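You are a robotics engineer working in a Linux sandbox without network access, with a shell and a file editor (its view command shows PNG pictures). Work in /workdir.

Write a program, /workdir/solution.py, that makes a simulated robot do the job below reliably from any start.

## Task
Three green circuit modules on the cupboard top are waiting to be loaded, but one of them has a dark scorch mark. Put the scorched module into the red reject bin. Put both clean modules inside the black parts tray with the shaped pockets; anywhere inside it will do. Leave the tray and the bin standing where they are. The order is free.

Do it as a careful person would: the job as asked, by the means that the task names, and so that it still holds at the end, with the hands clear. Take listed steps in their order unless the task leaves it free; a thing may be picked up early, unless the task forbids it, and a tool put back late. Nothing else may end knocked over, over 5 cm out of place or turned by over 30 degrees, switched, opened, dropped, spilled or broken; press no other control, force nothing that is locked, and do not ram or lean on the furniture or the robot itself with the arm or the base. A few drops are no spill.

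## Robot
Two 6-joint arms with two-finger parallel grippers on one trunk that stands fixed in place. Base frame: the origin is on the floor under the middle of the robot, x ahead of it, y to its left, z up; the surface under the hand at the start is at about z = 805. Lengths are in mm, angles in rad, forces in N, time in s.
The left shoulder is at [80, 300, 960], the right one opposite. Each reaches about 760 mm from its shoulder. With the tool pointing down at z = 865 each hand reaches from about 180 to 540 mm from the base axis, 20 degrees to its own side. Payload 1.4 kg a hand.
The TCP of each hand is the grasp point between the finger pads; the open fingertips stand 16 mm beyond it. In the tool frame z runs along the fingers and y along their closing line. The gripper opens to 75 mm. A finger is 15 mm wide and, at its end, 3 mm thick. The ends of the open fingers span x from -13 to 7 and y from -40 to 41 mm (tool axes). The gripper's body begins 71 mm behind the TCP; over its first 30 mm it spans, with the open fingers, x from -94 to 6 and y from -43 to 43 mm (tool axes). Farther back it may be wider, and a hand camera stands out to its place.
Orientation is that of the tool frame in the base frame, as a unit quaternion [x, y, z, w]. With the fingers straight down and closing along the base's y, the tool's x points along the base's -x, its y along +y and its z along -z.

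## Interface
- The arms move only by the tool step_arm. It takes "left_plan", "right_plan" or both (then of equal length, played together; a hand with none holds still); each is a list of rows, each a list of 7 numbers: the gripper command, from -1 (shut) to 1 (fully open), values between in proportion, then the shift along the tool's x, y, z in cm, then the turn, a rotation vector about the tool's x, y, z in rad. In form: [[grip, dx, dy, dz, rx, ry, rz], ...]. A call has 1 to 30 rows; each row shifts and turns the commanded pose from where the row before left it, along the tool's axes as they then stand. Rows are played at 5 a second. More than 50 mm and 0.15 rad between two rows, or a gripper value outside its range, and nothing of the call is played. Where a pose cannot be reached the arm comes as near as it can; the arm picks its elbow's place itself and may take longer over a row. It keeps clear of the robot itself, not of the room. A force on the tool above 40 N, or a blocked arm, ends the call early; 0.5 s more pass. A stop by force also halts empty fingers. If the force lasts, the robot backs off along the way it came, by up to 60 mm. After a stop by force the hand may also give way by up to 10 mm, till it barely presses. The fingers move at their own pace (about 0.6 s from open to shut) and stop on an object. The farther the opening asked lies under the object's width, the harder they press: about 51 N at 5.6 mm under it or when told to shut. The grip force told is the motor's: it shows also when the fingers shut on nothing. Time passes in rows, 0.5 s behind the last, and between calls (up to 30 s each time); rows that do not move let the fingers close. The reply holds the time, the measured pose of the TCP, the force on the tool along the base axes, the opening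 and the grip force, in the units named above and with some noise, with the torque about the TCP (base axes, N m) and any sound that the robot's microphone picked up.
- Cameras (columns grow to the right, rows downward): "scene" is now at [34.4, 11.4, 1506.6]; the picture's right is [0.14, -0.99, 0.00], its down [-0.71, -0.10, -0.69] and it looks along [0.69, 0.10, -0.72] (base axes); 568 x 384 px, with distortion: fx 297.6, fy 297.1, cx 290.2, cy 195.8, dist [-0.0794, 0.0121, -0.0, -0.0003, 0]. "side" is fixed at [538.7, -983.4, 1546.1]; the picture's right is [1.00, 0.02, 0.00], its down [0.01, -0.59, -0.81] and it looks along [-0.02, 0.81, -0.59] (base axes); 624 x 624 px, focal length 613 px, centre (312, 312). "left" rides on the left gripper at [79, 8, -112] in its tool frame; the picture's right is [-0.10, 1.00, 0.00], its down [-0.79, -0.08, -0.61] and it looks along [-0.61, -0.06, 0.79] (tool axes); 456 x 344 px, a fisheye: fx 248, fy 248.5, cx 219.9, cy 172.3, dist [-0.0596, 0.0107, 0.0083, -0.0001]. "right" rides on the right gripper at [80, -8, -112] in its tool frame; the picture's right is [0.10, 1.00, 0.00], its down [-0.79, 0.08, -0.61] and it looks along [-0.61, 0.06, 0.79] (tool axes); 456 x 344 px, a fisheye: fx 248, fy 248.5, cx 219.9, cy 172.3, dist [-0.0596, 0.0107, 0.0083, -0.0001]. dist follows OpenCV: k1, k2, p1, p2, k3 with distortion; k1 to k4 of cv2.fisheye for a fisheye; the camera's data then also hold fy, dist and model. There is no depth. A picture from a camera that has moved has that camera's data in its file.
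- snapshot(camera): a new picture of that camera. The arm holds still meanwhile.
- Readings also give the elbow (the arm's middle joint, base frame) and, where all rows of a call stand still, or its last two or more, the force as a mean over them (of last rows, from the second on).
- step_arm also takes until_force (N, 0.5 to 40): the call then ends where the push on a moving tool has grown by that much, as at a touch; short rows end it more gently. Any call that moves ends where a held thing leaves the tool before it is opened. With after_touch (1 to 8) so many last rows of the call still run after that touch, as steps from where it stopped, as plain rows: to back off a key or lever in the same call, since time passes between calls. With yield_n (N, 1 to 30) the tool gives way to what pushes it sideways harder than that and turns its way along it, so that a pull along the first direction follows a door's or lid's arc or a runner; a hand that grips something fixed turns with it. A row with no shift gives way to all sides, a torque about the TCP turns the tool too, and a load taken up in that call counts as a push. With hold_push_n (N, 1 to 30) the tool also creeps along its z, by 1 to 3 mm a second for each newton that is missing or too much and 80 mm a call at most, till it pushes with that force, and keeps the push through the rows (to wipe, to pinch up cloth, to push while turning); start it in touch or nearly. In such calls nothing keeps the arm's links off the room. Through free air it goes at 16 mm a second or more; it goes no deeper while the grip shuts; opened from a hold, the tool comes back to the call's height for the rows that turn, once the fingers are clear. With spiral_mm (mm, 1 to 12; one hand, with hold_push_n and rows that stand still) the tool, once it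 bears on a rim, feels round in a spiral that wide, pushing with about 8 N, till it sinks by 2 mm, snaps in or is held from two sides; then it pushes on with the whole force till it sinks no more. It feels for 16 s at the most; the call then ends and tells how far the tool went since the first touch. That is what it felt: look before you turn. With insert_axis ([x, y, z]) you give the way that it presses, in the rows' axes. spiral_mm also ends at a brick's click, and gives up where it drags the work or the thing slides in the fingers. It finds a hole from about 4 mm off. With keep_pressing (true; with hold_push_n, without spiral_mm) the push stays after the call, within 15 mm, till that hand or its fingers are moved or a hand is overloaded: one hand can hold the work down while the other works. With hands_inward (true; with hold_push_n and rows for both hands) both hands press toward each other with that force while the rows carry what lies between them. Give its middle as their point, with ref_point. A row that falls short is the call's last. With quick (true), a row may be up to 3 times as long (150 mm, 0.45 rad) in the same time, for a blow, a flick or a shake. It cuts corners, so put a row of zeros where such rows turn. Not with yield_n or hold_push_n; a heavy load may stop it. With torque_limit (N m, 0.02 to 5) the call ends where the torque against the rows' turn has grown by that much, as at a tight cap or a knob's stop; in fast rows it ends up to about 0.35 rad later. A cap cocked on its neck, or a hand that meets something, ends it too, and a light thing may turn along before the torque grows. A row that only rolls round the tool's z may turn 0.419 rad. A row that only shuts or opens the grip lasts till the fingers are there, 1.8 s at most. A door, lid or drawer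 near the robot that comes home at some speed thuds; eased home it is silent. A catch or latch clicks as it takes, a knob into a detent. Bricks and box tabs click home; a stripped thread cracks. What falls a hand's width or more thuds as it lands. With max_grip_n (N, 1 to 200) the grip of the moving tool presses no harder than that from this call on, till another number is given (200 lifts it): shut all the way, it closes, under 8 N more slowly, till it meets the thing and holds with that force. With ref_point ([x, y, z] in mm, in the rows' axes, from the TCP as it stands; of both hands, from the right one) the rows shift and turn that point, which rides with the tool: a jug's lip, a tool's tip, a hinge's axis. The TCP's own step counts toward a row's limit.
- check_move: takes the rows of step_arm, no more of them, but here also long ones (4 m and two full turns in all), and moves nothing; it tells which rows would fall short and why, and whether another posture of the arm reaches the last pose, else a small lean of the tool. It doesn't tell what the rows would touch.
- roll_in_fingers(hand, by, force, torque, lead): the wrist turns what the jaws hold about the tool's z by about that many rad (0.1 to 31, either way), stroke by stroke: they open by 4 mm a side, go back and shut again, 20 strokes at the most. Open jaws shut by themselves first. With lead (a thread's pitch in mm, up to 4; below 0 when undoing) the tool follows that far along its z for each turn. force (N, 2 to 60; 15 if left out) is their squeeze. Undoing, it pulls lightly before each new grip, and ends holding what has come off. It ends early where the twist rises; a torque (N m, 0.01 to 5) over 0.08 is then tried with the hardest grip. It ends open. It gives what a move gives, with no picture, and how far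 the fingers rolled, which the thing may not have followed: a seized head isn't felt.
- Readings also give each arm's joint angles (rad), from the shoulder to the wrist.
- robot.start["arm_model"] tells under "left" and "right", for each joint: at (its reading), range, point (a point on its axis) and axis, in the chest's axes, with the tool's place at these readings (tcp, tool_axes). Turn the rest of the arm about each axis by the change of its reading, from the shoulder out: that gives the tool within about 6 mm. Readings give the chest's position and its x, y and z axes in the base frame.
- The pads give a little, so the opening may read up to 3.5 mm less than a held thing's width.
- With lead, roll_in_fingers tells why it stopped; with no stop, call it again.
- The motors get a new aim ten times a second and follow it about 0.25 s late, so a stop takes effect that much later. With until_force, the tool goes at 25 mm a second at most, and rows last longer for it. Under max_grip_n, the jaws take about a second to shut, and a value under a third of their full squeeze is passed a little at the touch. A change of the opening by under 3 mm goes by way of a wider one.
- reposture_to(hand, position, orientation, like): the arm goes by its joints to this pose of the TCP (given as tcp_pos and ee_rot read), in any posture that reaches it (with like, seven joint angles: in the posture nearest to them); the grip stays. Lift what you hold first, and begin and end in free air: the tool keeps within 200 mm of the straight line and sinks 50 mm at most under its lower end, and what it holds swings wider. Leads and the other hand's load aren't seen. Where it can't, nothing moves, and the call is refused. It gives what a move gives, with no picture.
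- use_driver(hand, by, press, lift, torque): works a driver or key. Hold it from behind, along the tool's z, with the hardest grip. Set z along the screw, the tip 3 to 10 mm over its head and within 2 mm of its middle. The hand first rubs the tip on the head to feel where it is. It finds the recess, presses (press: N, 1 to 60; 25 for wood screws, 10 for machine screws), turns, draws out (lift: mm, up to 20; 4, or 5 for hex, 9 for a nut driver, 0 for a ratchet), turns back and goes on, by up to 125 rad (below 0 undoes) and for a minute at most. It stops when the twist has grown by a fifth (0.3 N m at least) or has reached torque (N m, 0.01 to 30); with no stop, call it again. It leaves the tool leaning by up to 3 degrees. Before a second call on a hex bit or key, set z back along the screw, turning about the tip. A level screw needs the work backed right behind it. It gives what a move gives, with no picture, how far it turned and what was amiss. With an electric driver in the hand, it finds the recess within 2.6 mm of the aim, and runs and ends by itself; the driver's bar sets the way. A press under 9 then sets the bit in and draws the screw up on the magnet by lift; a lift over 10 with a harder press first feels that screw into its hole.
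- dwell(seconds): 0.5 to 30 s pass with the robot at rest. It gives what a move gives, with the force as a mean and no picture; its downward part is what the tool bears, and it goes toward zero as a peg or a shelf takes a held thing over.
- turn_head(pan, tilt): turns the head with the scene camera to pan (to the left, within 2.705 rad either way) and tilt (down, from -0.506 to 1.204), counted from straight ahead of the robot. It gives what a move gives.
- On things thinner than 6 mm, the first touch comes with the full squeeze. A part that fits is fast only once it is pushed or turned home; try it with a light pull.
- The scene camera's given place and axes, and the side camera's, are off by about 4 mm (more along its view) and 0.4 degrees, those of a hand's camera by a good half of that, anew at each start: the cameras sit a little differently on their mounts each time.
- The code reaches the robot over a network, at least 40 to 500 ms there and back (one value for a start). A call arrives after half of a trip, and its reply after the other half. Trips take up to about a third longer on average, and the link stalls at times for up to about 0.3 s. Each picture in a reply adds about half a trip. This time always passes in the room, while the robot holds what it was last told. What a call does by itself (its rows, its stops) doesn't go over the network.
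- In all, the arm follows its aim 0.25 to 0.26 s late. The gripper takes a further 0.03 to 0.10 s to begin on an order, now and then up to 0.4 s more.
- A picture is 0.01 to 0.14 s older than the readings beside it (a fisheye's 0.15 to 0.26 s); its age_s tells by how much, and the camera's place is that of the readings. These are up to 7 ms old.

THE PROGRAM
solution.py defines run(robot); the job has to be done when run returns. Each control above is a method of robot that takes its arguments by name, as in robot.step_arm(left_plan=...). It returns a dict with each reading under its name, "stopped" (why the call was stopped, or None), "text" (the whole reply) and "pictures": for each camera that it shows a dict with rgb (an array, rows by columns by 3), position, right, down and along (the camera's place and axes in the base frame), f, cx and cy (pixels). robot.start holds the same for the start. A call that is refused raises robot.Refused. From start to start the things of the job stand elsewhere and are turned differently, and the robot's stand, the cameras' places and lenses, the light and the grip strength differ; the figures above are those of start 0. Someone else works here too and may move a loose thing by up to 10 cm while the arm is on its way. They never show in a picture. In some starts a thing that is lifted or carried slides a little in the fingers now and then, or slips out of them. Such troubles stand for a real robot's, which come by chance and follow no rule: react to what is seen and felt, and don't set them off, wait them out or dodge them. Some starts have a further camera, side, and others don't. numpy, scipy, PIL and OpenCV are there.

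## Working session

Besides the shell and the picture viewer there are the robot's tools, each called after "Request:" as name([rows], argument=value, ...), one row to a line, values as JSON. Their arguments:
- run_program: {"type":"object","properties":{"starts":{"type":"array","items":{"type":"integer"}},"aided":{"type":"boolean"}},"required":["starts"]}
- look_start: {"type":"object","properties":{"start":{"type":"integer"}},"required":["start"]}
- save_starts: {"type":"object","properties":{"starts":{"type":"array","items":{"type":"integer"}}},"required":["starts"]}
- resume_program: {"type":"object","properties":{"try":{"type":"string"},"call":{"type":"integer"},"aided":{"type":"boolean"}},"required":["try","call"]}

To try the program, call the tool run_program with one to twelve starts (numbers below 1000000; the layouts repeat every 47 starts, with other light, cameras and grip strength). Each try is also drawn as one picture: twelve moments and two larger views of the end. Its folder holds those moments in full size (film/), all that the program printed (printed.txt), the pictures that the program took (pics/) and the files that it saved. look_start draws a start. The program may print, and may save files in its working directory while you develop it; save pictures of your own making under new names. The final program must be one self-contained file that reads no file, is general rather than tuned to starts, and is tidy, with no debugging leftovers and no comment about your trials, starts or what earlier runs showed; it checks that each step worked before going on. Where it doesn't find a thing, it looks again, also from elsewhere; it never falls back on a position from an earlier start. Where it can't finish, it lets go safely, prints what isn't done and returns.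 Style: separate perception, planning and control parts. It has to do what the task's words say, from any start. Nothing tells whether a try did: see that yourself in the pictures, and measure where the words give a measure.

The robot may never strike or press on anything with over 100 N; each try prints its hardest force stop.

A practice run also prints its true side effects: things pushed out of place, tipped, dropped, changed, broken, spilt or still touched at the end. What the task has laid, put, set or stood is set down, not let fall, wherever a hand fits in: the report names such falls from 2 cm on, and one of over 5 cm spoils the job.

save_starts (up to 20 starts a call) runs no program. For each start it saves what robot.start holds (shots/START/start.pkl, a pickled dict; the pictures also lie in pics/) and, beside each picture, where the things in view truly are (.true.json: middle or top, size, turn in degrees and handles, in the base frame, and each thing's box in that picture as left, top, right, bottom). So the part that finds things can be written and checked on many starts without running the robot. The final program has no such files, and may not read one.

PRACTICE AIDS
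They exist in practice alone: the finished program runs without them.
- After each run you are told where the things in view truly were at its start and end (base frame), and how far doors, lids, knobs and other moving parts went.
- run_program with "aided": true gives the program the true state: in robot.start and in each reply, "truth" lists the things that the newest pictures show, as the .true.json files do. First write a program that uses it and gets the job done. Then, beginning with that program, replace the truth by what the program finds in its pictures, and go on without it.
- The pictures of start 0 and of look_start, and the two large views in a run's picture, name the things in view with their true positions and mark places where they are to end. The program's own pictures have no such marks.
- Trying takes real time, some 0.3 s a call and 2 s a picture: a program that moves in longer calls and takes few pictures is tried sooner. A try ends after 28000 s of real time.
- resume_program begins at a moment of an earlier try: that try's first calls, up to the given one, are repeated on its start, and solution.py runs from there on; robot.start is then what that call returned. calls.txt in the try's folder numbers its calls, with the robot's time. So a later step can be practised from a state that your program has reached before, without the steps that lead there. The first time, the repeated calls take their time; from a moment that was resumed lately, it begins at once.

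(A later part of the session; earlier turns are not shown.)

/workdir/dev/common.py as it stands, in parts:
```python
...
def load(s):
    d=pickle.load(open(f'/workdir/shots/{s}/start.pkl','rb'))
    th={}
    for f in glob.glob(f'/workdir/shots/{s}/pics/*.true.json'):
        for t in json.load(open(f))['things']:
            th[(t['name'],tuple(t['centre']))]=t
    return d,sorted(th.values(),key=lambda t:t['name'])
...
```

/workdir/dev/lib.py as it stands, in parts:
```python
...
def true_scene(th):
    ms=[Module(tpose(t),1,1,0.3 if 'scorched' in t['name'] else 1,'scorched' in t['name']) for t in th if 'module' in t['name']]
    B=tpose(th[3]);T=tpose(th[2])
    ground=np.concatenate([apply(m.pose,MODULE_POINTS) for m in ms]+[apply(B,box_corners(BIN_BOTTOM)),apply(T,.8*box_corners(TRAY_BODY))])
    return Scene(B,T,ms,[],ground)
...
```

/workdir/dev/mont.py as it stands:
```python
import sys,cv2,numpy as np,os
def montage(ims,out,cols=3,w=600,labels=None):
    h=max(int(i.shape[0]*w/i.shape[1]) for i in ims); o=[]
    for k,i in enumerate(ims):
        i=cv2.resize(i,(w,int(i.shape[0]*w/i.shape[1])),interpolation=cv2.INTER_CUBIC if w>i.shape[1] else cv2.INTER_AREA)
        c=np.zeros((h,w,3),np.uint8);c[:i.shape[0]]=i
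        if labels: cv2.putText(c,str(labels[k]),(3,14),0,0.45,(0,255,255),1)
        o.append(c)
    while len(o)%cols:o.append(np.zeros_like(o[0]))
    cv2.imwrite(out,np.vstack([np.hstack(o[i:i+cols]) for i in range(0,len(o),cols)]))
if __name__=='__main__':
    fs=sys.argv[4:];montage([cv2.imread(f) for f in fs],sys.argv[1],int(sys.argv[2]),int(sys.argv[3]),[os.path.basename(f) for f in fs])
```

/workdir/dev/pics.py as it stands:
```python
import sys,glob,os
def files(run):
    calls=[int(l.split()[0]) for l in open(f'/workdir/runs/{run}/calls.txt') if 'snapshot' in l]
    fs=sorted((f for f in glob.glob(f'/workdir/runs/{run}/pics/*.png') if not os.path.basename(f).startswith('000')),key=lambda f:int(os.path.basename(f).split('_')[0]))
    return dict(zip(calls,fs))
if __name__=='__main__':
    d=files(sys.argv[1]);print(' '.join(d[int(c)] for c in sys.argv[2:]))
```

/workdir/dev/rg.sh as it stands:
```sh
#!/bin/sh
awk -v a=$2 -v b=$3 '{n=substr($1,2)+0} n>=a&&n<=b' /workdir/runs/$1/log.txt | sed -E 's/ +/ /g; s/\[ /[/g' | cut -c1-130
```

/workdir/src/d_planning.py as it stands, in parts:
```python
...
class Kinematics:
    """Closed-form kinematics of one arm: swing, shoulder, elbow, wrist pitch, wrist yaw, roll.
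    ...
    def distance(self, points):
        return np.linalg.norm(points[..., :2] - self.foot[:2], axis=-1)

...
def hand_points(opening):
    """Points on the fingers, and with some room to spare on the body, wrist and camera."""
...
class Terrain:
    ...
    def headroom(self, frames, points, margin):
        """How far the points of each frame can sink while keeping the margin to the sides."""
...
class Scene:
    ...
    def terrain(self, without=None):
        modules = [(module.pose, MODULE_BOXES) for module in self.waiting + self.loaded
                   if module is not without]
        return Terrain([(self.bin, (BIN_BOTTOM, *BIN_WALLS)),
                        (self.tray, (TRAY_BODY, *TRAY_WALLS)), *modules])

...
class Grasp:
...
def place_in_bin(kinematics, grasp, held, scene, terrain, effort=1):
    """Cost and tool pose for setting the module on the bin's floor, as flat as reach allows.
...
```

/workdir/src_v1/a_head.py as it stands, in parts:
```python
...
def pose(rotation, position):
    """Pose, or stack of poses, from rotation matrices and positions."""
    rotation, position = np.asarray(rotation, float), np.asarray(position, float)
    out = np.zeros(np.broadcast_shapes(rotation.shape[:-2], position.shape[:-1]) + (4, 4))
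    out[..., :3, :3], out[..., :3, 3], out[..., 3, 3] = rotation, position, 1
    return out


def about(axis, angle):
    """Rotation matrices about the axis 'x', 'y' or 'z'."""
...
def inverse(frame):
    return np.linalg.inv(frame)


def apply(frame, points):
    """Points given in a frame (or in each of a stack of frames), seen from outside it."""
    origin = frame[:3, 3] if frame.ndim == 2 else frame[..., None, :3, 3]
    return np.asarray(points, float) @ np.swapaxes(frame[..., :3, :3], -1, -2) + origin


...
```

```bash
cd /workdir && grep -vE "move |SURVEY|load |containers|in pick|in transfer|let go" runs/030_start31/log.txt | cut -c1-150 | head -90; ls runs/030_start31/pics/*right.png | head -30
```

```text
[8]    wait [ 620.3 -183.6  851.9  163.7] m0.89 s1.00 sh0.99 t152
[8] PLAN Transfer right S [ 620.3 -183.6  851.9  163.7] $276 tabB+42 [530.8  20.3 827.3   5.9]
[10]   align m0.88 s1.00 [ -5.7 -11.3  10.  -12.7  17.5  -2. ]
[10]   align m0.35 s1.00 [  8.1 -23.9   6.4   0.1   0.    4.6]
[10] sight shift [0. 0. 0.] skew [0. 0. 0.]
[12]   align m0.87 s0.93 [ 0.4 -0.1 -2.4 -1.7 -0.1 -1.3]
[12] sight shift [0. 0. 0.] skew [0. 0. 0.]
[14]   settle err [-0.2  0.8 -0.6] ang 0.6 lead [-2.4  0.5 -7.3] res 81
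[15]   align m0.27 s0.90 [-2.   3.5 -5.   9.6  8.8  4.7]
[15] TROUBLE in sight the module is not where it was seen
[22]    wait [ 641.  -169.8  832.3  142.4] m0.78 s1.00 sh1.00 t165
[22] PLAN Transfer right S [ 641.  -169.8  832.3  142.4] $302 tabB+42 [530.8  20.  827.3   5.9]
[24]   align m0.72 s1.00 [ -2.9  53.8 -33.6  -2.7  -9.5 -16. ]
[24]   align m0.73 s1.00 [  0.7  47.7 -37.1   0.2 -10.9  -4.4]
[24] sight shift [0. 0. 0.] skew [0. 0. 0.]
[26]   align m0.76 s0.91 [ 11.   28.7  -6.5   2.3  -3.1 -12.9]
[26] sight shift [0. 0. 0.] skew [0. 0. 0.]
[27]   settle err [-0.1  0.1 -1.9] ang 1.1 lead [-0.8 -0.4  3.4] res 80
[28]   align m0.16 s0.86 [  8.9 -20.1   6.6  -3.1  -2.8   3.8]
[28] TROUBLE in sight the module is not where it was seen
[35]    wait [ 640.2 -169.8  833.1  138.7] m0.78 s1.00 sh1.00 t164
[35] PLAN Transfer right S [ 640.2 -169.8  833.1  138.7] $322 tabB+42 [530.8  20.  827.3   5.9]
[37]   align m0.72 s1.00 [ -3.5  55.5 -33.8  -3.2  -8.7 -16.2]
[37]   align m0.72 s1.00 [ -0.4  47.8 -37.1  -0.2 -10.1  -4.7]
[37] sight shift [0. 0. 0.] skew [0. 0. 0.]
[39]   align m0.76 s0.91 [ 11.6  29.   -6.4   2.3  -2.6 -12.8]
[39] sight shift [0. 0. 0.] skew [0. 0. 0.]
[43]   settle err [1.3 0.3 2.5] ang 0.7 lead [3.4 0.6 9.3] res 82
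[44]   align m0.18 s0.86 [  8.3 -24.1   8.4  -3.1  -2.6   5.2]
[44] TROUBLE in sight the module is not where it was seen
[51]    wait [ 640.5 -169.8  832.8  143.5] m0.80 s1.00 sh1.01 t164
[51] PLAN Transfer right S [ 640.5 -169.8  832.8  143.5] $342 tabB+42 [530.8  20.  827.3   5.9]
[53]   align m0.72 s1.00 [ -2.8  52.7 -32.5  -1.8  -8.3 -15.4]
[53]   align m0.72 s1.00 [ -1.9  43.9 -36.2   0.6  -9.6  -3.7]
[53] sight shift [0. 0. 0.] skew [0. 0. 0.]
[55]   align m0.76 s0.90 [ 10.   31.8  -7.2   2.2  -2.2 -12.9]
[55] sight shift [0. 0. 0.] skew [0. 0. 0.]
[56]   settle err [ 0.7 -0.1 -1.2] ang 1.1 lead [ 1.  -0.9  3.4] res 78
[57]   align m0.18 s0.86 [  9.5 -16.6   7.7  -3.6  -5.    5.2]
[57] TROUBLE in sight the module is not where it was seen
[64]    wait [ 641.3 -170.2  831.9  146.6] m0.77 s1.00 sh1.00 t165
[64] PLAN Transfer right S [ 641.3 -170.2  831.9  146.6] $359 tabB+42 [530.8  20.  827.3   5.9]
[66]   align m0.72 s1.00 [ -3.4  55.  -34.   -1.4 -10.1 -16. ]
[66]   align m0.72 s1.00 [ -0.   46.9 -38.    1.1 -11.3  -4.3]
[66] sight shift [0. 0. 0.] skew [0. 0. 0.]
[68]   align m0.75 s0.90 [ 11.2  19.   -1.3   4.6  -3.2 -13.4]
[68] sight shift [0. 0. 0.] skew [0. 0. 0.]
[69]   settle err [ 1.   0.7 -0.2] ang 0.9 lead [ 0.4 -0.4  4.1] res 77
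[70]   align m0.18 s0.86 [  9.4 -21.2   9.1  -2.6  -6.3   4.1]
[70] TROUBLE in sight the module is not where it was seen
[77]    wait [ 640.6 -169.6  832.6  139. ] m0.79 s1.00 sh1.00 t164
[77] PLAN Transfer right S [ 640.6 -169.6  832.6  139. ] $376 tabB+42 [530.8  20.  827.3   5.9]
[79]   align m0.72 s1.00 [ -3.4  53.7 -33.2  -1.8  -8.7 -15.9]
[79]   align m0.72 s1.00 [ -0.   43.6 -36.7   0.9  -9.8  -4.2]
[79] sight shift [0. 0. 0.] skew [0. 0. 0.]
[81]   align m0.77 s0.90 [ 11.   31.3  -7.1   2.5  -2.3 -12.4]
[81] sight shift [0. 0. 0.] skew [0. 0. 0.]
[83]   settle err [ 0.1 -0.4  0.1] ang 0.9 lead [-0.  -0.5  5.1] res 78
[84]   align m0.21 s0.87 [ 10.4 -28.6  11.2  -3.9  -7.3   7.2]
[84] TROUBLE in sight the module is not where it was seen
[91]    wait [ 640.1 -169.5  833.   140.7] m0.80 s1.00 sh0.99 t164
[91] PLAN Transfer right S [ 640.1 -169.5  833.   140.7] $402 tabB+42 [530.8  20.  827.3   5.9]
[93]   align m0.72 s1.00 [ -3.7  53.5 -33.6  -3.   -8.4 -15.5]
[93]   align m0.72 s1.00 [ -0.1  46.5 -37.3  -0.1  -9.8  -4. ]
[93] sight shift [0. 0. 0.] skew [0. 0. 0.]
[95]   align m0.76 s0.91 [ 11.5  30.5  -6.7   2.   -2.9 -12.5]
[95] sight shift [0. 0. 0.] skew [0. 0. 0.]
[97]   settle err [ 0.6  0.3 -0.5] ang 0.7 lead [ 0.  -0.4  4.8] res 82
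[98]   align m0.17 s0.86 [  8.1 -19.7   7.6  -2.7  -2.4   5.8]
[98] TROUBLE in sight the module is not where it was seen
[105]    wait [ 639.8 -169.3  833.2  135.2] m0.80 s1.00 sh0.99 t163
[105] PLAN Transfer right S [ 639.8 -169.3  833.2  135.2] $422 tabB+42 [530.8  20.  827.3   5.9]
[107]   align m0.71 s1.00 [ -2.2  55.3 -35.3  -3.1  -6.7 -14.5]
[107]   align m0.71 s1.00 [ -2.   49.9 -39.2  -0.5  -7.9  -2.9]
[107] sight shift [0. 0. 0.] skew [0. 0. 0.]
[109]   align m0.75 s0.91 [  9.9  28.6  -5.8   2.2  -3.3 -12.5]
[109] sight shift [0. 0. 0.] skew [0. 0. 0.]
[112]   settle err [-0.3 -0.6 -1.7] ang 0.7 lead [ 1.6 -2.4  6. ] res 83
[113]   align m0.18 s0.87 [  9.2 -22.5   9.9  -2.8  -3.6   4.3]
[113] TROUBLE in sight the module is not where it was seen
[120]    wait [ 640.1 -169.6  832.9  139.8] m0.79 s1.00 sh1.00 t164
[120] PLAN Transfer right S [ 640.1 -169.6  832.9  139.8] $448 tabB+42 [530.8  20.  827.3   5.9]
[122]   align m0.71 s1.00 [ -3.5  55.3 -34.7  -2.2  -8.1 -15.7]
[122]   align m0.71 s1.00 [ -0.2  48.3 -38.3   0.6  -9.4  -4.1]
[122] sight shift [0. 0. 0.] skew [0. 0. 0.]
[124]   align m0.75 s0.91 [ 11.4  23.4  -2.6   2.9  -3.4 -13. ]
[124] sight shift [0. 0. 0.] skew [0. 0. 0.]
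[125]   settle err [-0.2 -1.2 -1.4] ang 0.9 lead [ 0.7 -0.4  3.7] res 80
[126]   align m0.18 s0.86 [ 10.3 -16.6   6.   -2.1  -3.6   5.9]
[126] TROUBLE in sight the module is not where it was seen
runs/030_start31/pics/179_right.png
runs/030_start31/pics/181_right.png
runs/030_start31/pics/185_right.png
runs/030_start31/pics/194_right.png
runs/030_start31/pics/196_right.png
runs/030_start31/pics/198_right.png
runs/030_start31/pics/208_right.png
runs/030_start31/pics/210_right.png
runs/030_start31/pics/216_right.png
runs/030_start31/pics/225_right.png
runs/030_start31/pics/227_right.png
runs/030_start31/pics/229_right.png
runs/030_start31/pics/239_right.png
runs/030_start31/pics/241_right.png
runs/030_start31/pics/243_right.png
runs/030_start31/pics/253_right.png
runs/030_start31/pics/255_right.png
runs/030_start31/pics/258_right.png
runs/030_start31/pics/268_right.png
runs/030_start31/pics/270_right.png
runs/030_start31/pics/273_right.png
runs/030_start31/pics/283_right.png
runs/030_start31/pics/285_right.png
runs/030_start31/pics/289_right.png
runs/030_start31/pics/299_right.png
runs/030_start31/pics/301_right.png
runs/030_start31/pics/303_right.png
runs/030_start31/pics/313_right.png
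runs/030_start31/pics/326_right.png
runs/030_start31/pics/328_right.png
```

```bash
cd /workdir && grep -vE "move |SURVEY|load |containers|in pick|in transfer|let go|sight shift" runs/030_start31/log.txt | cut -c1-150 | tail -n +73; P=runs/030_start31/pics; ls $P/19*scene.png;  python3 dev/mont.py view/a.png 3 456 $P/179_right.png $P/181_right.png $P/185_right.png $P/194_right.png $P/196_right.png $P/198_right.png $P/313_right.png $P/326_right.png $P/328_right.png
```

```text
[133]    wait [ 640.7 -169.9  832.6  145.7] m0.78 s1.00 sh1.00 t165
[133] PLAN Slide right S [ 640.7 -169.9  832.6  145.7] $90 [-36.2 135.2   0. ] hook [ -7.9  55.  -83.1] [ 63.7 -23.1   6.2]
[135]   align m0.20 s0.57 [-10.7  30.2 -66.5  18.    0.8 -12.8]
[135]   align m0.74 s0.17 [-15.4  18.  -45.3 -26.3   0.3   1.1]
[137]   settle err [-0.7  0.5 -0.5] ang 0.6 lead [-1.4  2.7 -7.8] res 61
[145]    wait [601.6 -18.  805.  104.8] m0.90 s1.00 sh0.28 t0
[145] PLAN Transfer right S [601.6 -18.  805.  104.8] $81 endB+24 [568.7 -28.7 805.   90.2]
[147]   align m0.89 s1.00 [ 6.7  2.  -7.3  1.7  2.   4.6]
[147]   align m0.89 s1.00 [ 0.9 -6.  -7.3  1.8  1.9 -1.4]
[149]   align m0.86 s0.96 [1.4 1.  3.3 0.1 0.1 0.1]
[151]   settle err [-1.1  0.4 -1.6] ang 0.3 lead [-0.1  0.3 -8.3] res 7
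[152]   align m0.86 s0.90 [-0.2  0.9  1.8  0.2 -0.  -0.1]
[155]   settle err [ 1.7 -0.2 -1. ] ang 0.8 lead [ 0.2 -0.9 -3.6] res 6
[161]   fingers m0.85 [ 0.6 -0.2 -1.4 -0.1  3.2  0.1]
[161] hold slid 4.698560776720967 w 45.3
[165]   fingers m0.86 [ 0.   0.5 -0.1 -0.1  3.2 -0.1]
[165] hold slid 4.544085914446214 w 45.3
[172] lower over -1.0822901574192656 pred [578.7 -24.1 819.1] yaw 90 tilt 0 low 804 true ([578.0, -16.0, 821.0], 90.0, 1, [805.0, 837.0])
[179]    wait [580.  -27.3 805.   92.5] m0.89 s1.00 sh0.26 t0
[179] PLAN Transfer right S [580.  -27.3 805.   92.5] $48 pinchE-25 None
[181]   align m0.82 s0.98 [ 3.5  6.9 -6.6 -0.9  1.8 -0.1]
[181]   align m0.82 s0.98 [ 0.1 -2.  -6.6 -1.   1.8 -0.1]
[183]   align m0.83 s0.94 [-0.1 -0.8  0.9  1.2 -0.1  0.2]
[185]   settle err [-1.3 -0.5  1.1] ang 0.2 lead [ 1.4  1.5 -4.1] res 28
[186]   align m0.83 s0.94 [-0.  -0.9  0.5 -0.2  0.1 -0. ]
[192]   fingers m0.82 [-0.4 -0.9  0.9  0.1 -0.8 -0.1]
[192] hold slid 1.9205511977383622 w 15.4
[197]   fingers m0.75 [-1.5  1.1 -1.1  0.2  1.2  0.2]
[197] hold slid 2.3388801131813466 w 15.4
[205] lower over -4.29703853624676 pred [ 766.5 -284.4  863.5] yaw -166 tilt 82 low 807 true ([757.0, -269.0, 864.0], -111.0, 85, [809.0, 920.0])
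[210] INBIN True True
[214] INBIN True False
[214] PLAN none
runs/030_start31/pics/192_scene.png
```

View /workdir/view/a.png

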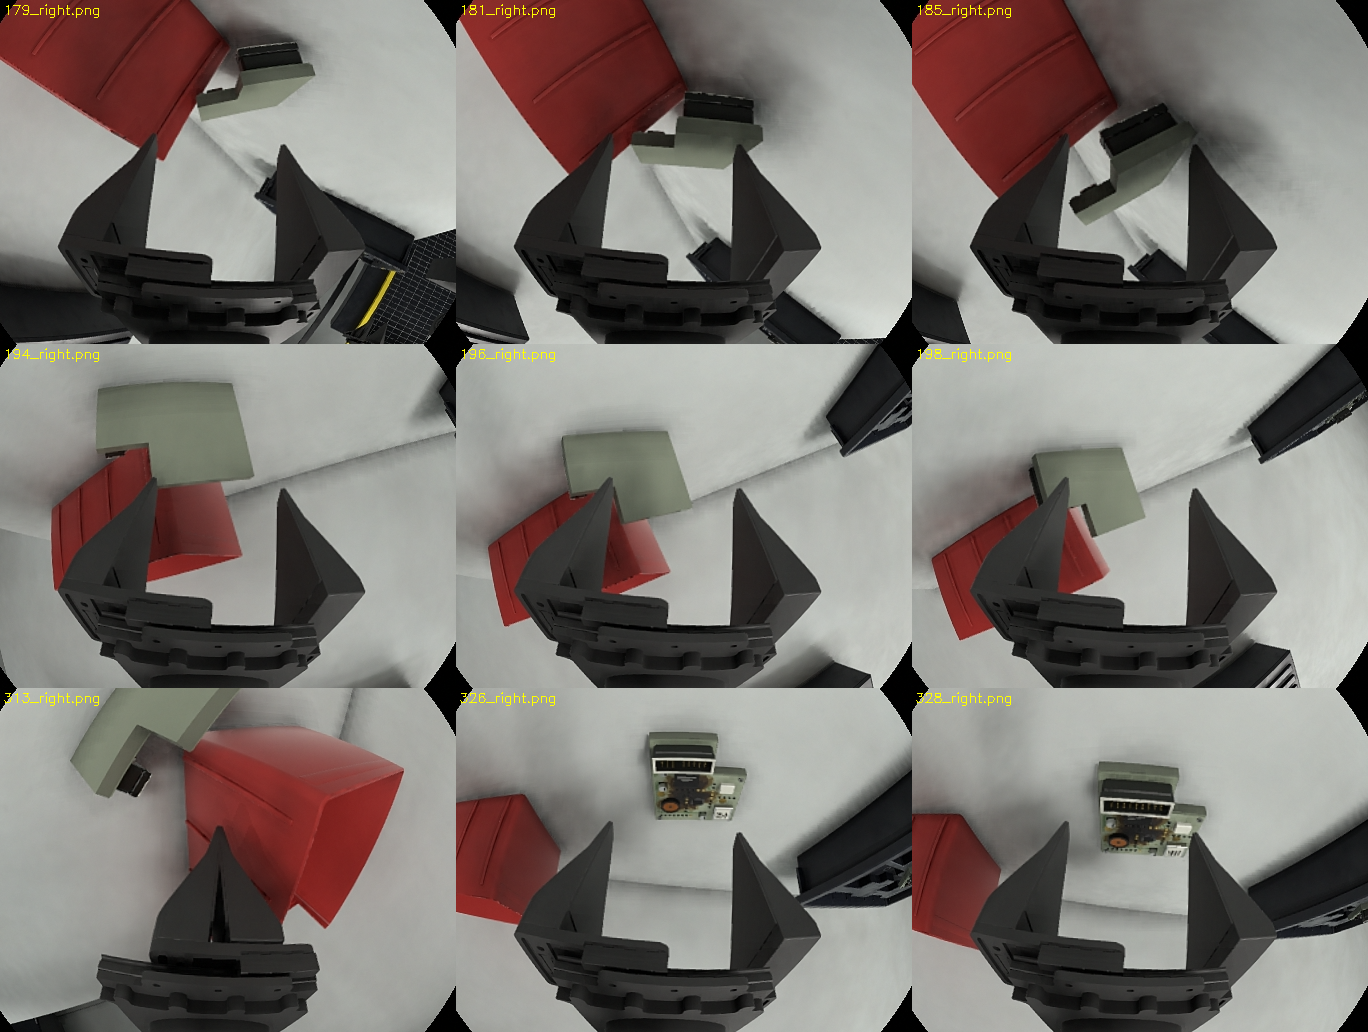

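```bash
cd /workdir && python3 - <<'E'
import sys;sys.path.insert(0,'dev')
import cv2,numpy as np
from pics import files
d=files('029_start27')
a=cv2.imread(d[75]);b=cv2.imread(d[76]);c=cv2.imread(d[81]);e=cv2.imread(d[65])
print(d[75],d[76],b.shape)
A=cv2.resize(a[60:260,330:560],(690,600),interpolation=cv2.INTER_CUBIC)
B=cv2.resize(b[250:520,330:600],(600,600),interpolation=cv2.INTER_CUBIC)
C=cv2.resize(np.hstack([e,c]),(1290,486))
cv2.imwrite('view/a.png',np.vstack([np.hstack([A,B]),C]))
E
grep -h "lower over" runs/02[0-9]_*/log.txt runs/01[0-9]_*/log.txt | awk '{for(i=1;i<=NF;i++) if($i=="tilt" && $(i+1)>12) print}' | sed -E 's/([0-9])\.[0-9]+/\1/g; s/ +/ /g' | cut -c1-140
```

```text
/workdir/runs/029_start27/pics/090_scene.png /workdir/runs/029_start27/pics/091_side.png (624, 624, 3)
[71] lower over 6 pred [ 650 -197 859] yaw -176 tilt 49 low 817 true ([651, -195, 851], -174, 46, [808, 894])
[32] lower over 3 pred [472 59. 816] yaw -15 tilt 170 low 808 true ([474, 50, 814], -30, 171, [790, 838])
[68] lower over 15 pred [ 654 -179 882] yaw 50 tilt 92 low 820 true ([658, -177, 871], 60, 93, [808, 935])
[31] lower over -0 pred [ 405 -140 812] yaw 39 tilt 171 low 803 true ([408, -141, 814], 22, 171, [790, 838])
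[61] lower over 7 pred [574 267 883] yaw 122 tilt 166 low 874 true ([571, 265, 880], 134, 169, [853, 907])
[100] lower over -2 pred [ 526 -479 840] yaw -89 tilt 22 low 804 true ([526, -466, 840], -90, 18, [809, 871])
[41] lower over 2 pred [ 669 -149 865] yaw -153 tilt 49 low 811 true ([669, -156, 865], -144, 48, [809, 920])
[213] lower over 16 pred [ 757 -269 893] yaw -62 tilt 64 low 824 true ([750, -265, 879], -46, 64, [809, 949])
[73] lower over -3 pred [ 607 -364 847] yaw 114 tilt 42 low 806 true ([609, -363, 849], 112, 38, [805, 893])
[91] lower over -0 pred [ 653 -232 851] yaw -176 tilt 28 low 809 true ([652, -232, 848], -174, 24, [809, 887])
[37] lower over -3 pred [ 615 -416 838] yaw 137 tilt 15 low 808 true ([617, -423, 836], 138, 12, [809, 864])
[76] lower over 10 pred [ 728. -401 877] yaw -131 tilt 45 low 817 true ([722, -398, 870], -122, 44, [811, 929])
[131] lower over 8 pred [ 651 -398. 874] yaw -125 tilt 64 low 813 true ([643, -402, 869], -108, 62, [809, 930])
[35] lower over 10 pred [ 737 -374 880] yaw -122 tilt 57 low 816 true ([740, -371, 873], -107, 55, [809, 937])
[37] lower over 9 pred [ 740 -152 886] yaw -109 tilt 80 low 818 true ([743, -153, 878], -68, 80, [809, 946])
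[84] lower over 3 pred [685. -39 872] yaw -104 tilt 80 low 810 true ([680, -49, 872], -69, 76, [809, 934])
[85] lower over 1 pred [ 668 -352 850. ] yaw 140 tilt 41 low 809 true ([670, -346, 850], 138, 41, [806, 894])
[40] lower over 9 pred [ 788 -333 880. ] yaw -88 tilt 74 low 819 true ([786, -325, 870], -91, 74, [809, 931])
[96] lower over 2 pred [ 785 -376 871. ] yaw -75 tilt 76 low 810 true ([775, -374, 871], -80, 79, [809, 933])
[41] lower over -3 pred [ 628 -301 836] yaw -158 tilt 20 low 804 true ([622, -307, 838], -159, 14, [809, 866])
[41] lower over 6 pred [ 646 -330 853] yaw 21 tilt 38 low 815 true ([642, -329, 847], 22, 37, [809, 886])
[91] lower over 9 pred [ 787 -340 876] yaw -92 tilt 70 low 819 true ([771, -333, 866], -92, 68, [809, 924])
[35] lower over 3 pred [ 709 -324 859] yaw -94 tilt 41 low 808 true ([707, -328, 858], -94, 39, [809, 906])
[37] lower over -5 pred [ 638 -155 831] yaw -180 tilt 19 low 803 true ([630, -154, 839], -178, 20, [807, 870])
[47] lower over -0 pred [ 701 -219. 862] yaw -162 tilt 40 low 807 true ([701, -216, 861], -155, 35, [809, 913])
[61] lower over -0 pred [ 728 -153 860] yaw -81 tilt 52 low 807 true ([710, -153, 855], -79, 35, [809, 900])
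[115] lower over 6 pred [750 -30 886] yaw -76 tilt 89 low 817 true ([745, -38, 879], -100, 87, [809, 949])
[62] lower over -17 pred [ 657 -495 829] yaw -109 tilt 27 low 786 true ([648, -496, 838], -109, 12, [809, 867])
[47] lower over -0 pred [ 671 -328 863] yaw -87 tilt 56 low 808 true ([669, -323, 861], -87, 48, [809, 913])
[76] lower over -16 pred [ 627. -436 841] yaw -67 tilt 45 low 791 true ([610, -450, 845], -66, 20, [809, 882])
[64] lower over -0 pred [ 668. -172 846] yaw 161 tilt 36 low 809 true ([670, -163, 846], 161, 33, [807, 884])
[77] lower over 4 pred [ 614 -297 854] yaw -174 tilt 37 low 816 true ([611, -304, 846], -173, 34, [808, 883])
```

View /workdir/view/a.png

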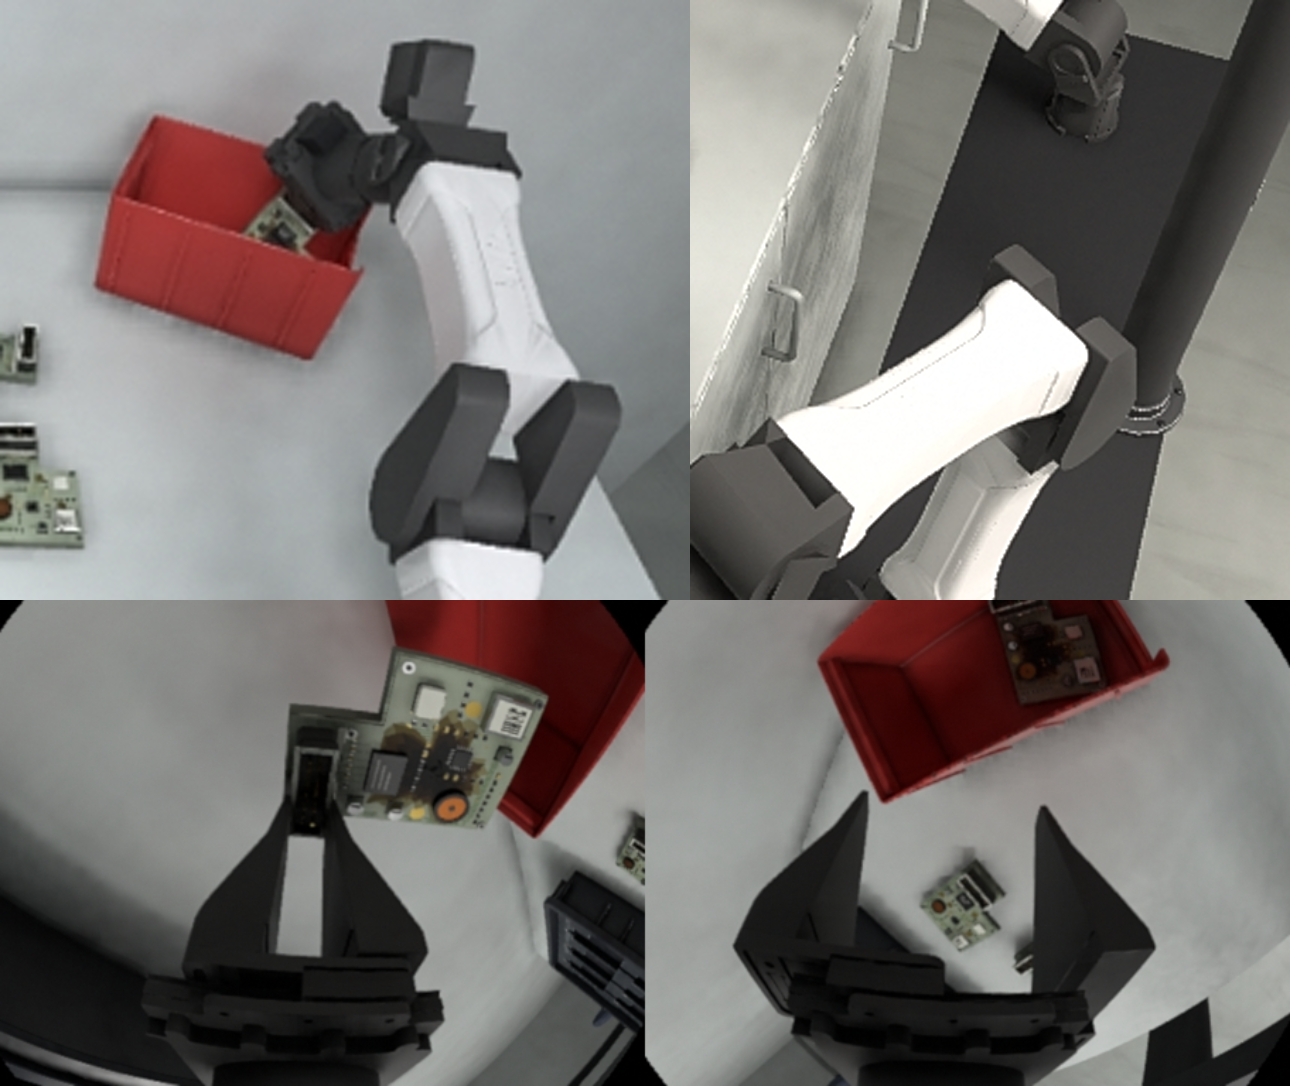

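```bash
cd /workdir && cat > dev/losses.py <<'E'
import glob,re,sys
from collections import defaultdict
rows=defaultdict(list)
for pat in sys.argv[1:]:
  for f in sorted(glob.glob(f'/workdir/runs/{pat}/log.txt')):
    cur=None;out=[]
    for l in open(f):
        m=re.search(r'PLAN Transfer (\w+) (\w) .*\$\d+ (\w+?)([+-]\d+)',l)
        if m: cur=[m[3],m[4],'-',m[2]];out.append(cur)
        elif 'PLAN' in l: cur=None
        elif cur:
            if 'lower over' in l and cur[2]=='-': cur[2]='ok'
            if 'left the tool' in l: cur[2]='LOST' if cur[2] in('-','hold') else cur[2]
            if 'TROUBLE in check_hold' in l and cur[2]=='-': cur[2]='hold'
            if 'TROUBLE in sight' in l and cur[2]=='-': cur[2]='sight'
            if 'did not shut' in l and cur[2]=='-': cur[2]='shut'
            if 'out of reach for' in l and cur[2]=='-': cur[2]='reach'
    print(f.split('/')[-2],' '.join(f'{a}{b}'+('' if c=='ok' else ':'+c) for a,b,c,d in out))
    for a,b,c,d in out: rows[a].append(c)
for k,v in rows.items(): print(k,{x:v.count(x) for x in set(v)})
E
python3 dev/losses.py '02[2-9]_*' '030*'
```

```text
022_start21 
023_start21 
024_start21 
025_start21 
026_start21 pinch+0 pinch2+0 pinch2+34 pinch2+12
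027_start21 tabB+24 tabE-12 pinch2+42 pinch2+12
028_start15 tabE-12 tabA+34 pinch-12 pinch+42
029_start22 pinch2+0 pinch+0 pinch+34
029_start23 pinch2+12:sight endA+12:LOST endA+24 pinch+12 endA+24 pinchE+0:LOST pinchE-12:LOST pinch2-25 pinch2+34 pinch2+34
029_start24 pinch2+42 pinch2-25 pinch+0 pinch+12
029_start25 pinch2+0:shut pinch2-12:hold pinch2+12 pinch-25 endA+34:reach endA+42 pinch+12
029_start26 pinch2+12 pinch2+42 endA+42 pinch+0
029_start27 pinchE-25:sight pinchE-12:LOST pinch2+12 pinch2+12 pinch2+24 pinch2+34:hold pinch2+42 pinch2+42
029_start28 pinch2+34:sight pinch2+0 pinch+12 pinch+34:LOST pinch2-25 pinch+42 pinch+24
029_start29 pinchE+12 pinch+34 endA+24 pinch2-25
029_start30 pinchE-25 pinch+12:reach pinch2+12 pinch2+24:hold pinch2+34 pinch2+34 pinch+34
029_start31 pinchE+0:LOST pinch2+0:LOST pinch2+12 pinch2+12
029_start32 pinchE-12:sight pinch+0 pinchE-25 pinch2+42
029_start33 pinch+24 pinch+24:sight pinch2-12 endA+34 pinch+24
030_start31 tabB+42:sight tabB+42:sight tabB+42:sight tabB+42:sight tabB+42:sight tabB+42:sight tabB+42:sight tabB+42:sight tabB+42:sight endB+24 pinchE-25
pinch {'ok': 19, 'sight': 1, 'LOST': 1, 'reach': 1}
pinch2 {'ok': 29, 'sight': 2, 'shut': 1, 'LOST': 1, 'hold': 3}
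tabB {'ok': 1, 'sight': 9}
tabE {'ok': 2}
tabA {'ok': 1}
endA {'ok': 6, 'LOST': 1, 'reach': 1}
pinchE {'ok': 4, 'sight': 2, 'LOST': 4}
endB {'ok': 1}
```

```bash
cd /workdir && cat dev/t14.py | head -40; cat dev/common.py; nproc; for a in "029_start23 143 152" "029_start23 168 176" "029_start31 16 23"; do echo "## $a"; dev/rg.sh $a | grep -v TROUBLE| cut -c1-150; done
```

```text
from lib import *
import sys
arms={'l':Kinematics(1),'r':Kinematics(-1)}
def mk(q,x,lean):
    lean=np.radians(lean);axes = about("z", q * np.pi / 2) @ about("y", np.pi - lean)
    p = np.array((x,44.5,14.5)) - 16 * axes[:, 2] + [0, 0, 6 * abs(np.sin(lean))];p[:2] += 4 * axes[:2, 2]
    return Grasp(pose(axes,p),15.5,0)
for s in map(int,sys.argv[1:]):
    sc=true_scene(load(s)[1]);m=[m for m in sc.waiting if m.scorched][0];sc.waiting=[m];ter=sc.terrain(m)
    h=min(arms,key=lambda h:arms[h].distance(sc.bin[:3,3]));k=arms[h];o=f'{s} {h} d{k.distance(sc.bin[:3,3]):.0f}';R=[]
    for q,x,l in product((0,2),(-32,-14,0),(-36,-24,0,24,42)):
        g=mk(q,x,l);c,T=place_in_bin(k,g,inverse(g.tool),sc,ter,2);P=T@inverse(g.tool)
        mg=max([j for j in range(0,31,2) if ter.headroom(P,MODULE_POINTS,j)>-1],default=-1)
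        R.append((c,f' | q{q} x{x} l{l} ${c:.0f} sp{ter.headroom(T,hand_points(g.parting),8):.0f} t{np.degrees(np.arccos(P[2,2])):.0f} s{T[2,1]:.2f} m{mg}'))
    R.sort();print(o+''.join(r[1] for r in R[:4]),flush=True)
import pickle, json, glob, os, numpy as np
def load(s):
    d=pickle.load(open(f'/workdir/shots/{s}/start.pkl','rb'))
    th={}
    for f in glob.glob(f'/workdir/shots/{s}/pics/*.true.json'):
        for t in json.load(open(f))['things']:
            th[(t['name'],tuple(t['centre']))]=t
    return d,sorted(th.values(),key=lambda t:t['name'])
def starts():
    return sorted(int(x) for x in os.listdir('/workdir/shots'))
2
## 029_start23 143 152
[143] align m0.68 s0.97 [2.4 -1.3 -0.8 -0.3 -0.2 -0.2]
[143] sight shift [4. 0.8 -2.6] skew [-3.7 1.4 -5.3]
[144] move 1 [490.4 -106.5 839.5] lag [0.7 1.6 6.3] F [-2.9, -1.0, 2.4] w 45.2
[144] settle err [-0.5 1.6 -0. ] ang 1.1 lead [-1.2 -0. -6.3] res 17
[145] move 2 [489.6 -107.3 838.5] lag [-0.1 0.8 5.3] F [-3.3, -1.4, 1.4] w 21.4
[146] move 4 [491.2 -106.6 829. ] lag [1.5 1.5 10.8] F [1.1, 1.5, 3.9] w 21.6
[147] move 2 [490.9 -107.2 829.1] lag [1.2 0.9 10.9] F [-1.5, 0.9, 3.5] w 15.5
[148] move 3 [485.4 -109.1 836.9] lag [-4.3 -1. -8.3] F [-1.6, 0.3, -2.7] w 15.4
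[149] move 2 [485.6 -108.9 862.1] lag [-4.1 -0.8 -11.1] F [2.8, 2.2, -2.9] w 15.4
[150] fingers m0.68 [1.2 -0.9 -1.8 -0.5 -0. 0.6]
[150] hold slid 2.7509376913575245 w 15.4
[152] move 2 [491.1 -108. 951.2] lag [-0.4 0.5 -0.3] F [1.2, 1.0, 2.0] w 0.2
## 029_start23 168 176
[168] align m0.74 s0.95 [1.7 -0.7 0.3 -0. -0. -0.1]
[168] sight shift [6.3 -1. 1.2] skew [-2.3 1.2 -5.3]
[169] move 2 [471.2 -88.7 840.4] lag [1.5 0.4 6.1] F [-0.8, -0.3, 1.8] w 20.9
[170] move 4 [471.5 -88.6 832.1] lag [1.8 0.5 12.8] F [-0.9, 0.7, 5.0] w 20.9
[171] move 2 [472. -89.5 832.1] lag [2.3 -0.4 12.8] F [-1.2, -0.2, 4.6] w 15.5
[172] move 3 [466.3 -91.9 836.4] lag [-3.4 -2.8 -9.9] F [-2.1, -1.6, -2.6] w 15.5
[173] move 2 [466.8 -91.2 864. ] lag [-2.9 -2.1 -10.3] F [0.1, 0.2, -2.7] w 17.0
[174] fingers m0.84 [-3.2 -1. 10.7 0.1 -16.7 -1.6]
[174] hold slid 30.2313246458492 w 17.0
[176] move 2 [467.4 -91. 865.8] lag [-0.1 0. -0. ] F [-0.8, 0.5, 0.5] w 0.0
## 029_start31 16 23
[16] move 2 [466.3 -141.9 836.4] lag [1.6 -3.3 3.6] F [1.1, 0.1, 1.2] w 22.1
[17] move 4 [468.2 -139.9 832.2] lag [3.5 -1.3 14.4] F [3.6, 0.2, 6.0] w 22.1
[18] move 2 [468. -140. 832.2] lag [3.3 -1.4 14.4] F [5.3, 2.2, 5.7] w 15.4
[19] move 3 [463.1 -141.8 838.6] lag [-1.6 -3.2 -6.2] F [-4.3, -2.0, -2.4] w 15.4
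[20] move 2 [464.3 -142. 862.8] lag [-0.4 -3.4 -10. ] F [-3.9, -2.1, -3.8] w 15.4
[21] fingers m0.83 [1.6 0.2 -0.7 -0.5 0.9 0.2]
[21] hold slid 2.855359629824779 w 15.4
[23] move 2 [532.5 -156.9 987.8] lag [-0.4 0.1 -0.6] F [3.5, 1.6, 1.5] w 0.0
```

```bash
cd /workdir/dev && cat > t22.py <<'E'
from lib import *
import sys
arms={'l':Kinematics(1),'r':Kinematics(-1)}
def mk(q,x,lean):
    lean=np.radians(lean);axes = about("z", q * np.pi / 2) @ about("y", np.pi - lean)
    p = np.array((x,44.5,11.5)) - 16 * axes[:, 2] + [0, 0, 6 * abs(np.sin(lean))];p[:2] += 4 * axes[:2, 2]
    return Grasp(pose(axes,p),15.5,0,0)
for s in map(int,sys.argv[1:]):
    sc=true_scene(load(s)[1]);m=[m for m in sc.waiting if m.scorched][0];sc.waiting=[m];ter=sc.terrain(m)
    h=min(arms,key=lambda h:arms[h].distance(sc.bin[:3,3]));k=arms[h];o=f'{s} {h} d{k.distance(sc.bin[:3,3]):.0f}'
    if k.distance(sc.bin[:3,3])<660: continue
    for x in (-13,-19,-25,-31):
        R=[]
        for l in (-25,-12,0,12):
            g=mk(2,x,l);c,T=place_in_bin(k,g,inverse(g.tool),sc,ter,2);P=T@inverse(g.tool)
            R.append((c,f' | l{l} ${c:.0f} sp{ter.headroom(T,hand_points(g.parting),8):.0f} t{np.degrees(np.arccos(P[2,2])):.0f} z{apply(P,[0,0,15])[2]:.0f}'))
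        o+=min(R)[1]
    print(o,flush=True)
E
ls ../shots | sort -n | tr '\n' ' '; timeout 550 python3 t22.py $(ls ../shots | sort -n | awk '$1<34')
```

```text
0 1 2 3 4 5 6 7 8 9 10 11 12 13 14 15 16 17 18 19 20 21 22 23 24 25 26 27 28 29 30 31 32 33 2 r d683 | l-25 $78 sp4 t66 z878 | l-25 $41 sp7 t78 z875 | l-25 $33 sp9 t71 z875 | l-25 $21 sp13 t78 z862
3 r d761 | l12 $46 sp17 t64 z869 | l12 $46 sp13 t65 z867 | l12 $40 sp22 t63 z867 | l12 $47 sp15 t67 z866
4 r d746 | l-25 $188 sp-5 t66 z878 | l-25 $154 sp-2 t71 z881 | l-25 $116 sp1 t75 z881 | l-25 $89 sp5 t77 z880
5 r d728 | l-12 $127 sp3 t69 z880 | l-25 $114 sp-1 t78 z877 | l-25 $83 sp2 t79 z877 | l-25 $52 sp6 t79 z874
6 r d674 | l0 $21 sp16 t48 z869 | l0 $20 sp18 t48 z868 | l-12 $21 sp15 t60 z869 | l0 $19 sp14 t52 z866
8 r d701 | l-25 $105 sp2 t69 z880 | l-25 $78 sp5 t71 z879 | l-25 $54 sp6 t75 z877 | l-25 $33 sp10 t76 z875
13 r d679 | l-12 $63 sp6 t69 z875 | l-25 $34 sp8 t77 z875 | l-25 $31 sp9 t70 z875 | l-12 $19 sp13 t65 z864
14 r d749 | l-12 $inf sp-10 t69 z880 | l-25 $178 sp-3 t74 z881 | l-25 $136 sp-1 t78 z881 | l-25 $102 sp3 t79 z881
19 r d749 | l12 $168 sp17 t91 z878 | l12 $157 sp17 t89 z877 | l12 $123 sp10 t90 z878 | l-25 $97 sp2 t81 z879
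23 r d705 | l0 $38 sp13 t55 z871 | l0 $37 sp12 t53 z868 | l0 $33 sp14 t54 z867 | l-12 $31 sp17 t64 z869
27 r d689 | l-25 $64 sp8 t74 z876 | l-25 $43 sp7 t70 z875 | l-25 $25 sp11 t71 z874 | l-12 $22 sp11 t67 z865
29 r d686 | l-25 $43 sp13 t75 z879 | l-25 $39 sp13 t73 z878 | l-25 $32 sp13 t77 z875 | l-25 $29 sp13 t81 z875
30 r d710 | l-25 $116 sp1 t70 z880 | l-25 $89 sp4 t71 z880 | l-25 $64 sp7 t74 z879 | l-25 $39 sp8 t78 z875
31 r d685 | l-25 $80 sp5 t64 z878 | l-25 $40 sp8 t78 z874 | l-12 $27 sp10 t66 z872 | l-25 $22 sp13 t79 z868
32 r d693 | l-12 $26 sp12 t62 z874 | l0 $25 sp15 t52 z871 | l0 $23 sp17 t54 z871 | l-25 $23 sp14 t80 z871
```

```bash
cd /workdir && for r in 23 28 31 32 33; do echo "## $r"; grep -E "align|sight|PLAN" runs/029_start$r/log.txt | grep -B6 "TROUBLE in sight" | sed -E 's/ +/ /g' | cut -c1-120; done; for a in "029_start25 14 20" "029_start25 40 48" "029_start30 96 102"; do echo "## $a"; dev/rg.sh $a | grep -v TROUBLE| cut -c1-150; done
```

```text
## 23
[8] PLAN Transfer right c [448.3 -62.2 805. -87.3] $33 pinch2+12 [451.8 -84.3 805. 107.1]
[10] align m0.74 s0.99 [-13.5 -1.1 8.7 2.1 2.4 -5.5]
[10] align m0.74 s0.99 [ 4.6 1.1 8.7 2.1 2.4 -5.5]
[10] sight shift [ 4.3 -4.9 -10.6] skew [-3.2 2.4 -4.9]
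[12] align m0.76 s0.99 [ 3.5 -9.5 -9.5 -2.7 -0.5 0.3]
[12] TROUBLE in sight the module is not where it was seen
## 28
[8] PLAN Transfer left c [ 359.3 -91.7 805. -176.9] $13 pinch2+34 None
[10] align m0.26 s0.97 [-3.5 7.9 -4.1 2.9 -0.8 2.3]
[10] align m0.88 s1.00 [11.5 -5.6 4.7 -1.5 0.6 3.7]
[10] TROUBLE in sight the module is not where it was seen
## 31
[64] sight shift [ -5.3 12.2 -12.4] skew [ 7.8 -0.5 -5.6]
[67] align m0.88 s0.94 [-0.5 0.1 0. 0.3 0.1 -0.2]
[67] sight shift [ -5.3 12.4 -12.6] skew [ 7.5 -0.4 -5.7]
[91] PLAN Slide left c [685.8 16.5 805. 107.2] $50 [-170. 0. 0.] press [ 10.1 65.3 -75.1] [-2.9 -5.9 15.7]
[94] align m0.86 s0.85 [ 7.5 7.1 25. -0.4 -0. 1.9]
[94] align m0.86 s0.85 [ 13.3 -12.2 25. -0.4 -0. -4.1]
[94] TROUBLE in sight the module is not where it was seen
## 32
[8] PLAN Transfer right S [392.8 -92.4 805. 119.8] $33 pinchE-12 None
[10] align m0.88 s1.00 [ 0. 4.5 1.6 -0.6 -2. -0. ]
[10] align m0.88 s1.00 [ 1.1 0.4 1.6 -0.6 -2. -0. ]
[10] sight shift [3.2 5.5 0. ] skew [ 0.6 -2. 0.1]
[12] align m0.07 s0.98 [ -4. -5.2 -21.2 -4.3 -3.8 8.9]
[12] TROUBLE in sight the module is not where it was seen
## 33
[17] sight shift [ 2.3 -2.2 -6. ] skew [-2.6 3. 0.3]
[45] PLAN Transfer right S [ 466.3 -304.3 805. 74.2] $19 pinch+24 None
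[48] align m0.84 s1.00 [ 2. 2.8 -3.6 0.6 0.5 -1.2]
[48] align m0.84 s1.00 [ 2.8 -0.1 -3.6 0.6 0.5 -1.2]
[48] sight shift [ 1.1 -4.2 3. ] skew [ 0.1 -0.5 -1.3]
[50] align m0.05 s1.00 [ 8.7 -5.4 -22.4 -7.4 10.1 -12.1]
[50] TROUBLE in sight the module is not where it was seen
## 029_start25 14 20
[14] move 1 [356.6 -213.2 842.4] lag [3.8 0.8 7.7] F [3.4, 0.2, 4.6] w 45.9
[15] move 1 [356.5 -212.9 842.2] lag [4.8 1.2 9.8] F [2.3, 0.9, 5.9] w 45.9
[16] move 1 [356.3 -212.9 841.7] lag [5.7 1.5 11.4] F [2.5, -0.3, 6.1] w 45.9
[16] settle err [1.2 0.4 2.2] ang 1.4 lead [-4.6 -1.1 -9.2] res 73
[17] align m0.90 s0.92 [0.5 -0.4 -0.1 0.4 0.4 0.1]
[17] sight shift [-11.8 2.6 6.4] skew [2. -3.1 -0.7]
[18] move 2 [355.9 -212.8 838.4] lag [5.5 2.6 8.4] F [-0.9, -0.8, 4.2] w 21.9
[19] move 4 [355.9 -212.4 837.4] lag [5.5 3. 22.4] F [0.3, -1.5, 13.7] w 21.6
[20] move 2 [356. -212.1 837.8] lag [5.6 3.3 22.8] F [-0.9, -2.2, 14.9] w 19.8
## 029_start25 40 48
[40] move 2 [361.8 -212.2 842.6] lag [8.2 5.7 31.4] F [-1.5, -2.2, 16.7] w 15.8
[41] move 3 [359.4 -212.8 844.2] lag [5.8 5.1 6. ] F [1.5, -1.4, 2.9] w 15.8
[42] move 2 [351.2 -219.2 860.4] lag [-2.4 -1.3 -5.8] F [0.2, -1.4, -3.5] w 15.8
[43] fingers m0.86 [0.5 -1. 8.4 0.2 -2.2 -0.2]
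[43] hold slid 10.806476594401097 w 15.8
[44] move 29 [633.7 -257.7 935.2] lag [-3.2 -2.6 -9.1] F [-4.4, 0.1, -2.3] w 15.7
[47] fingers m0.27 [-3.2 0.5 3.1 -0.3 -2. 0.3]
[48] move 2 [633.7 -257.2 935.5] lag [-3.2 -2.1 -8.8] F [0.1, -0.9, -1.8] w 15.7
## 029_start30 96 102
[96] move 2 [389. -72.7 838.7] lag [2. -0.3 6. ] F [-0.6, 0.2, 1.5] w 22.0
[97] move 4 [389.3 -73.8 830.8] lag [2.3 -1.4 13.1] F [0.3, 0.2, 4.2] w 22.0
[98] move 2 [390.3 -74.2 831.6] lag [3.3 -1.8 13.9] F [2.4, -2.5, 4.7] w 15.7
[99] move 3 [384.5 -68. 834.3] lag [-2.5 4.4 -10.4] F [-3.0, 2.9, -4.2] w 15.7
[100] move 2 [384.5 -68.1 858.3] lag [-2.5 4.3 -14.4] F [-1.0, 1.6, -3.4] w 19.2
[101] fingers m0.84 [1.5 -1.6 0.4 -0.6 -3.7 0.4]
[102] move 2 [384.4 -68.4 858.7] lag [-2.6 4. -14. ] F [0.4, 0.2, -2.7] w 15.7
```

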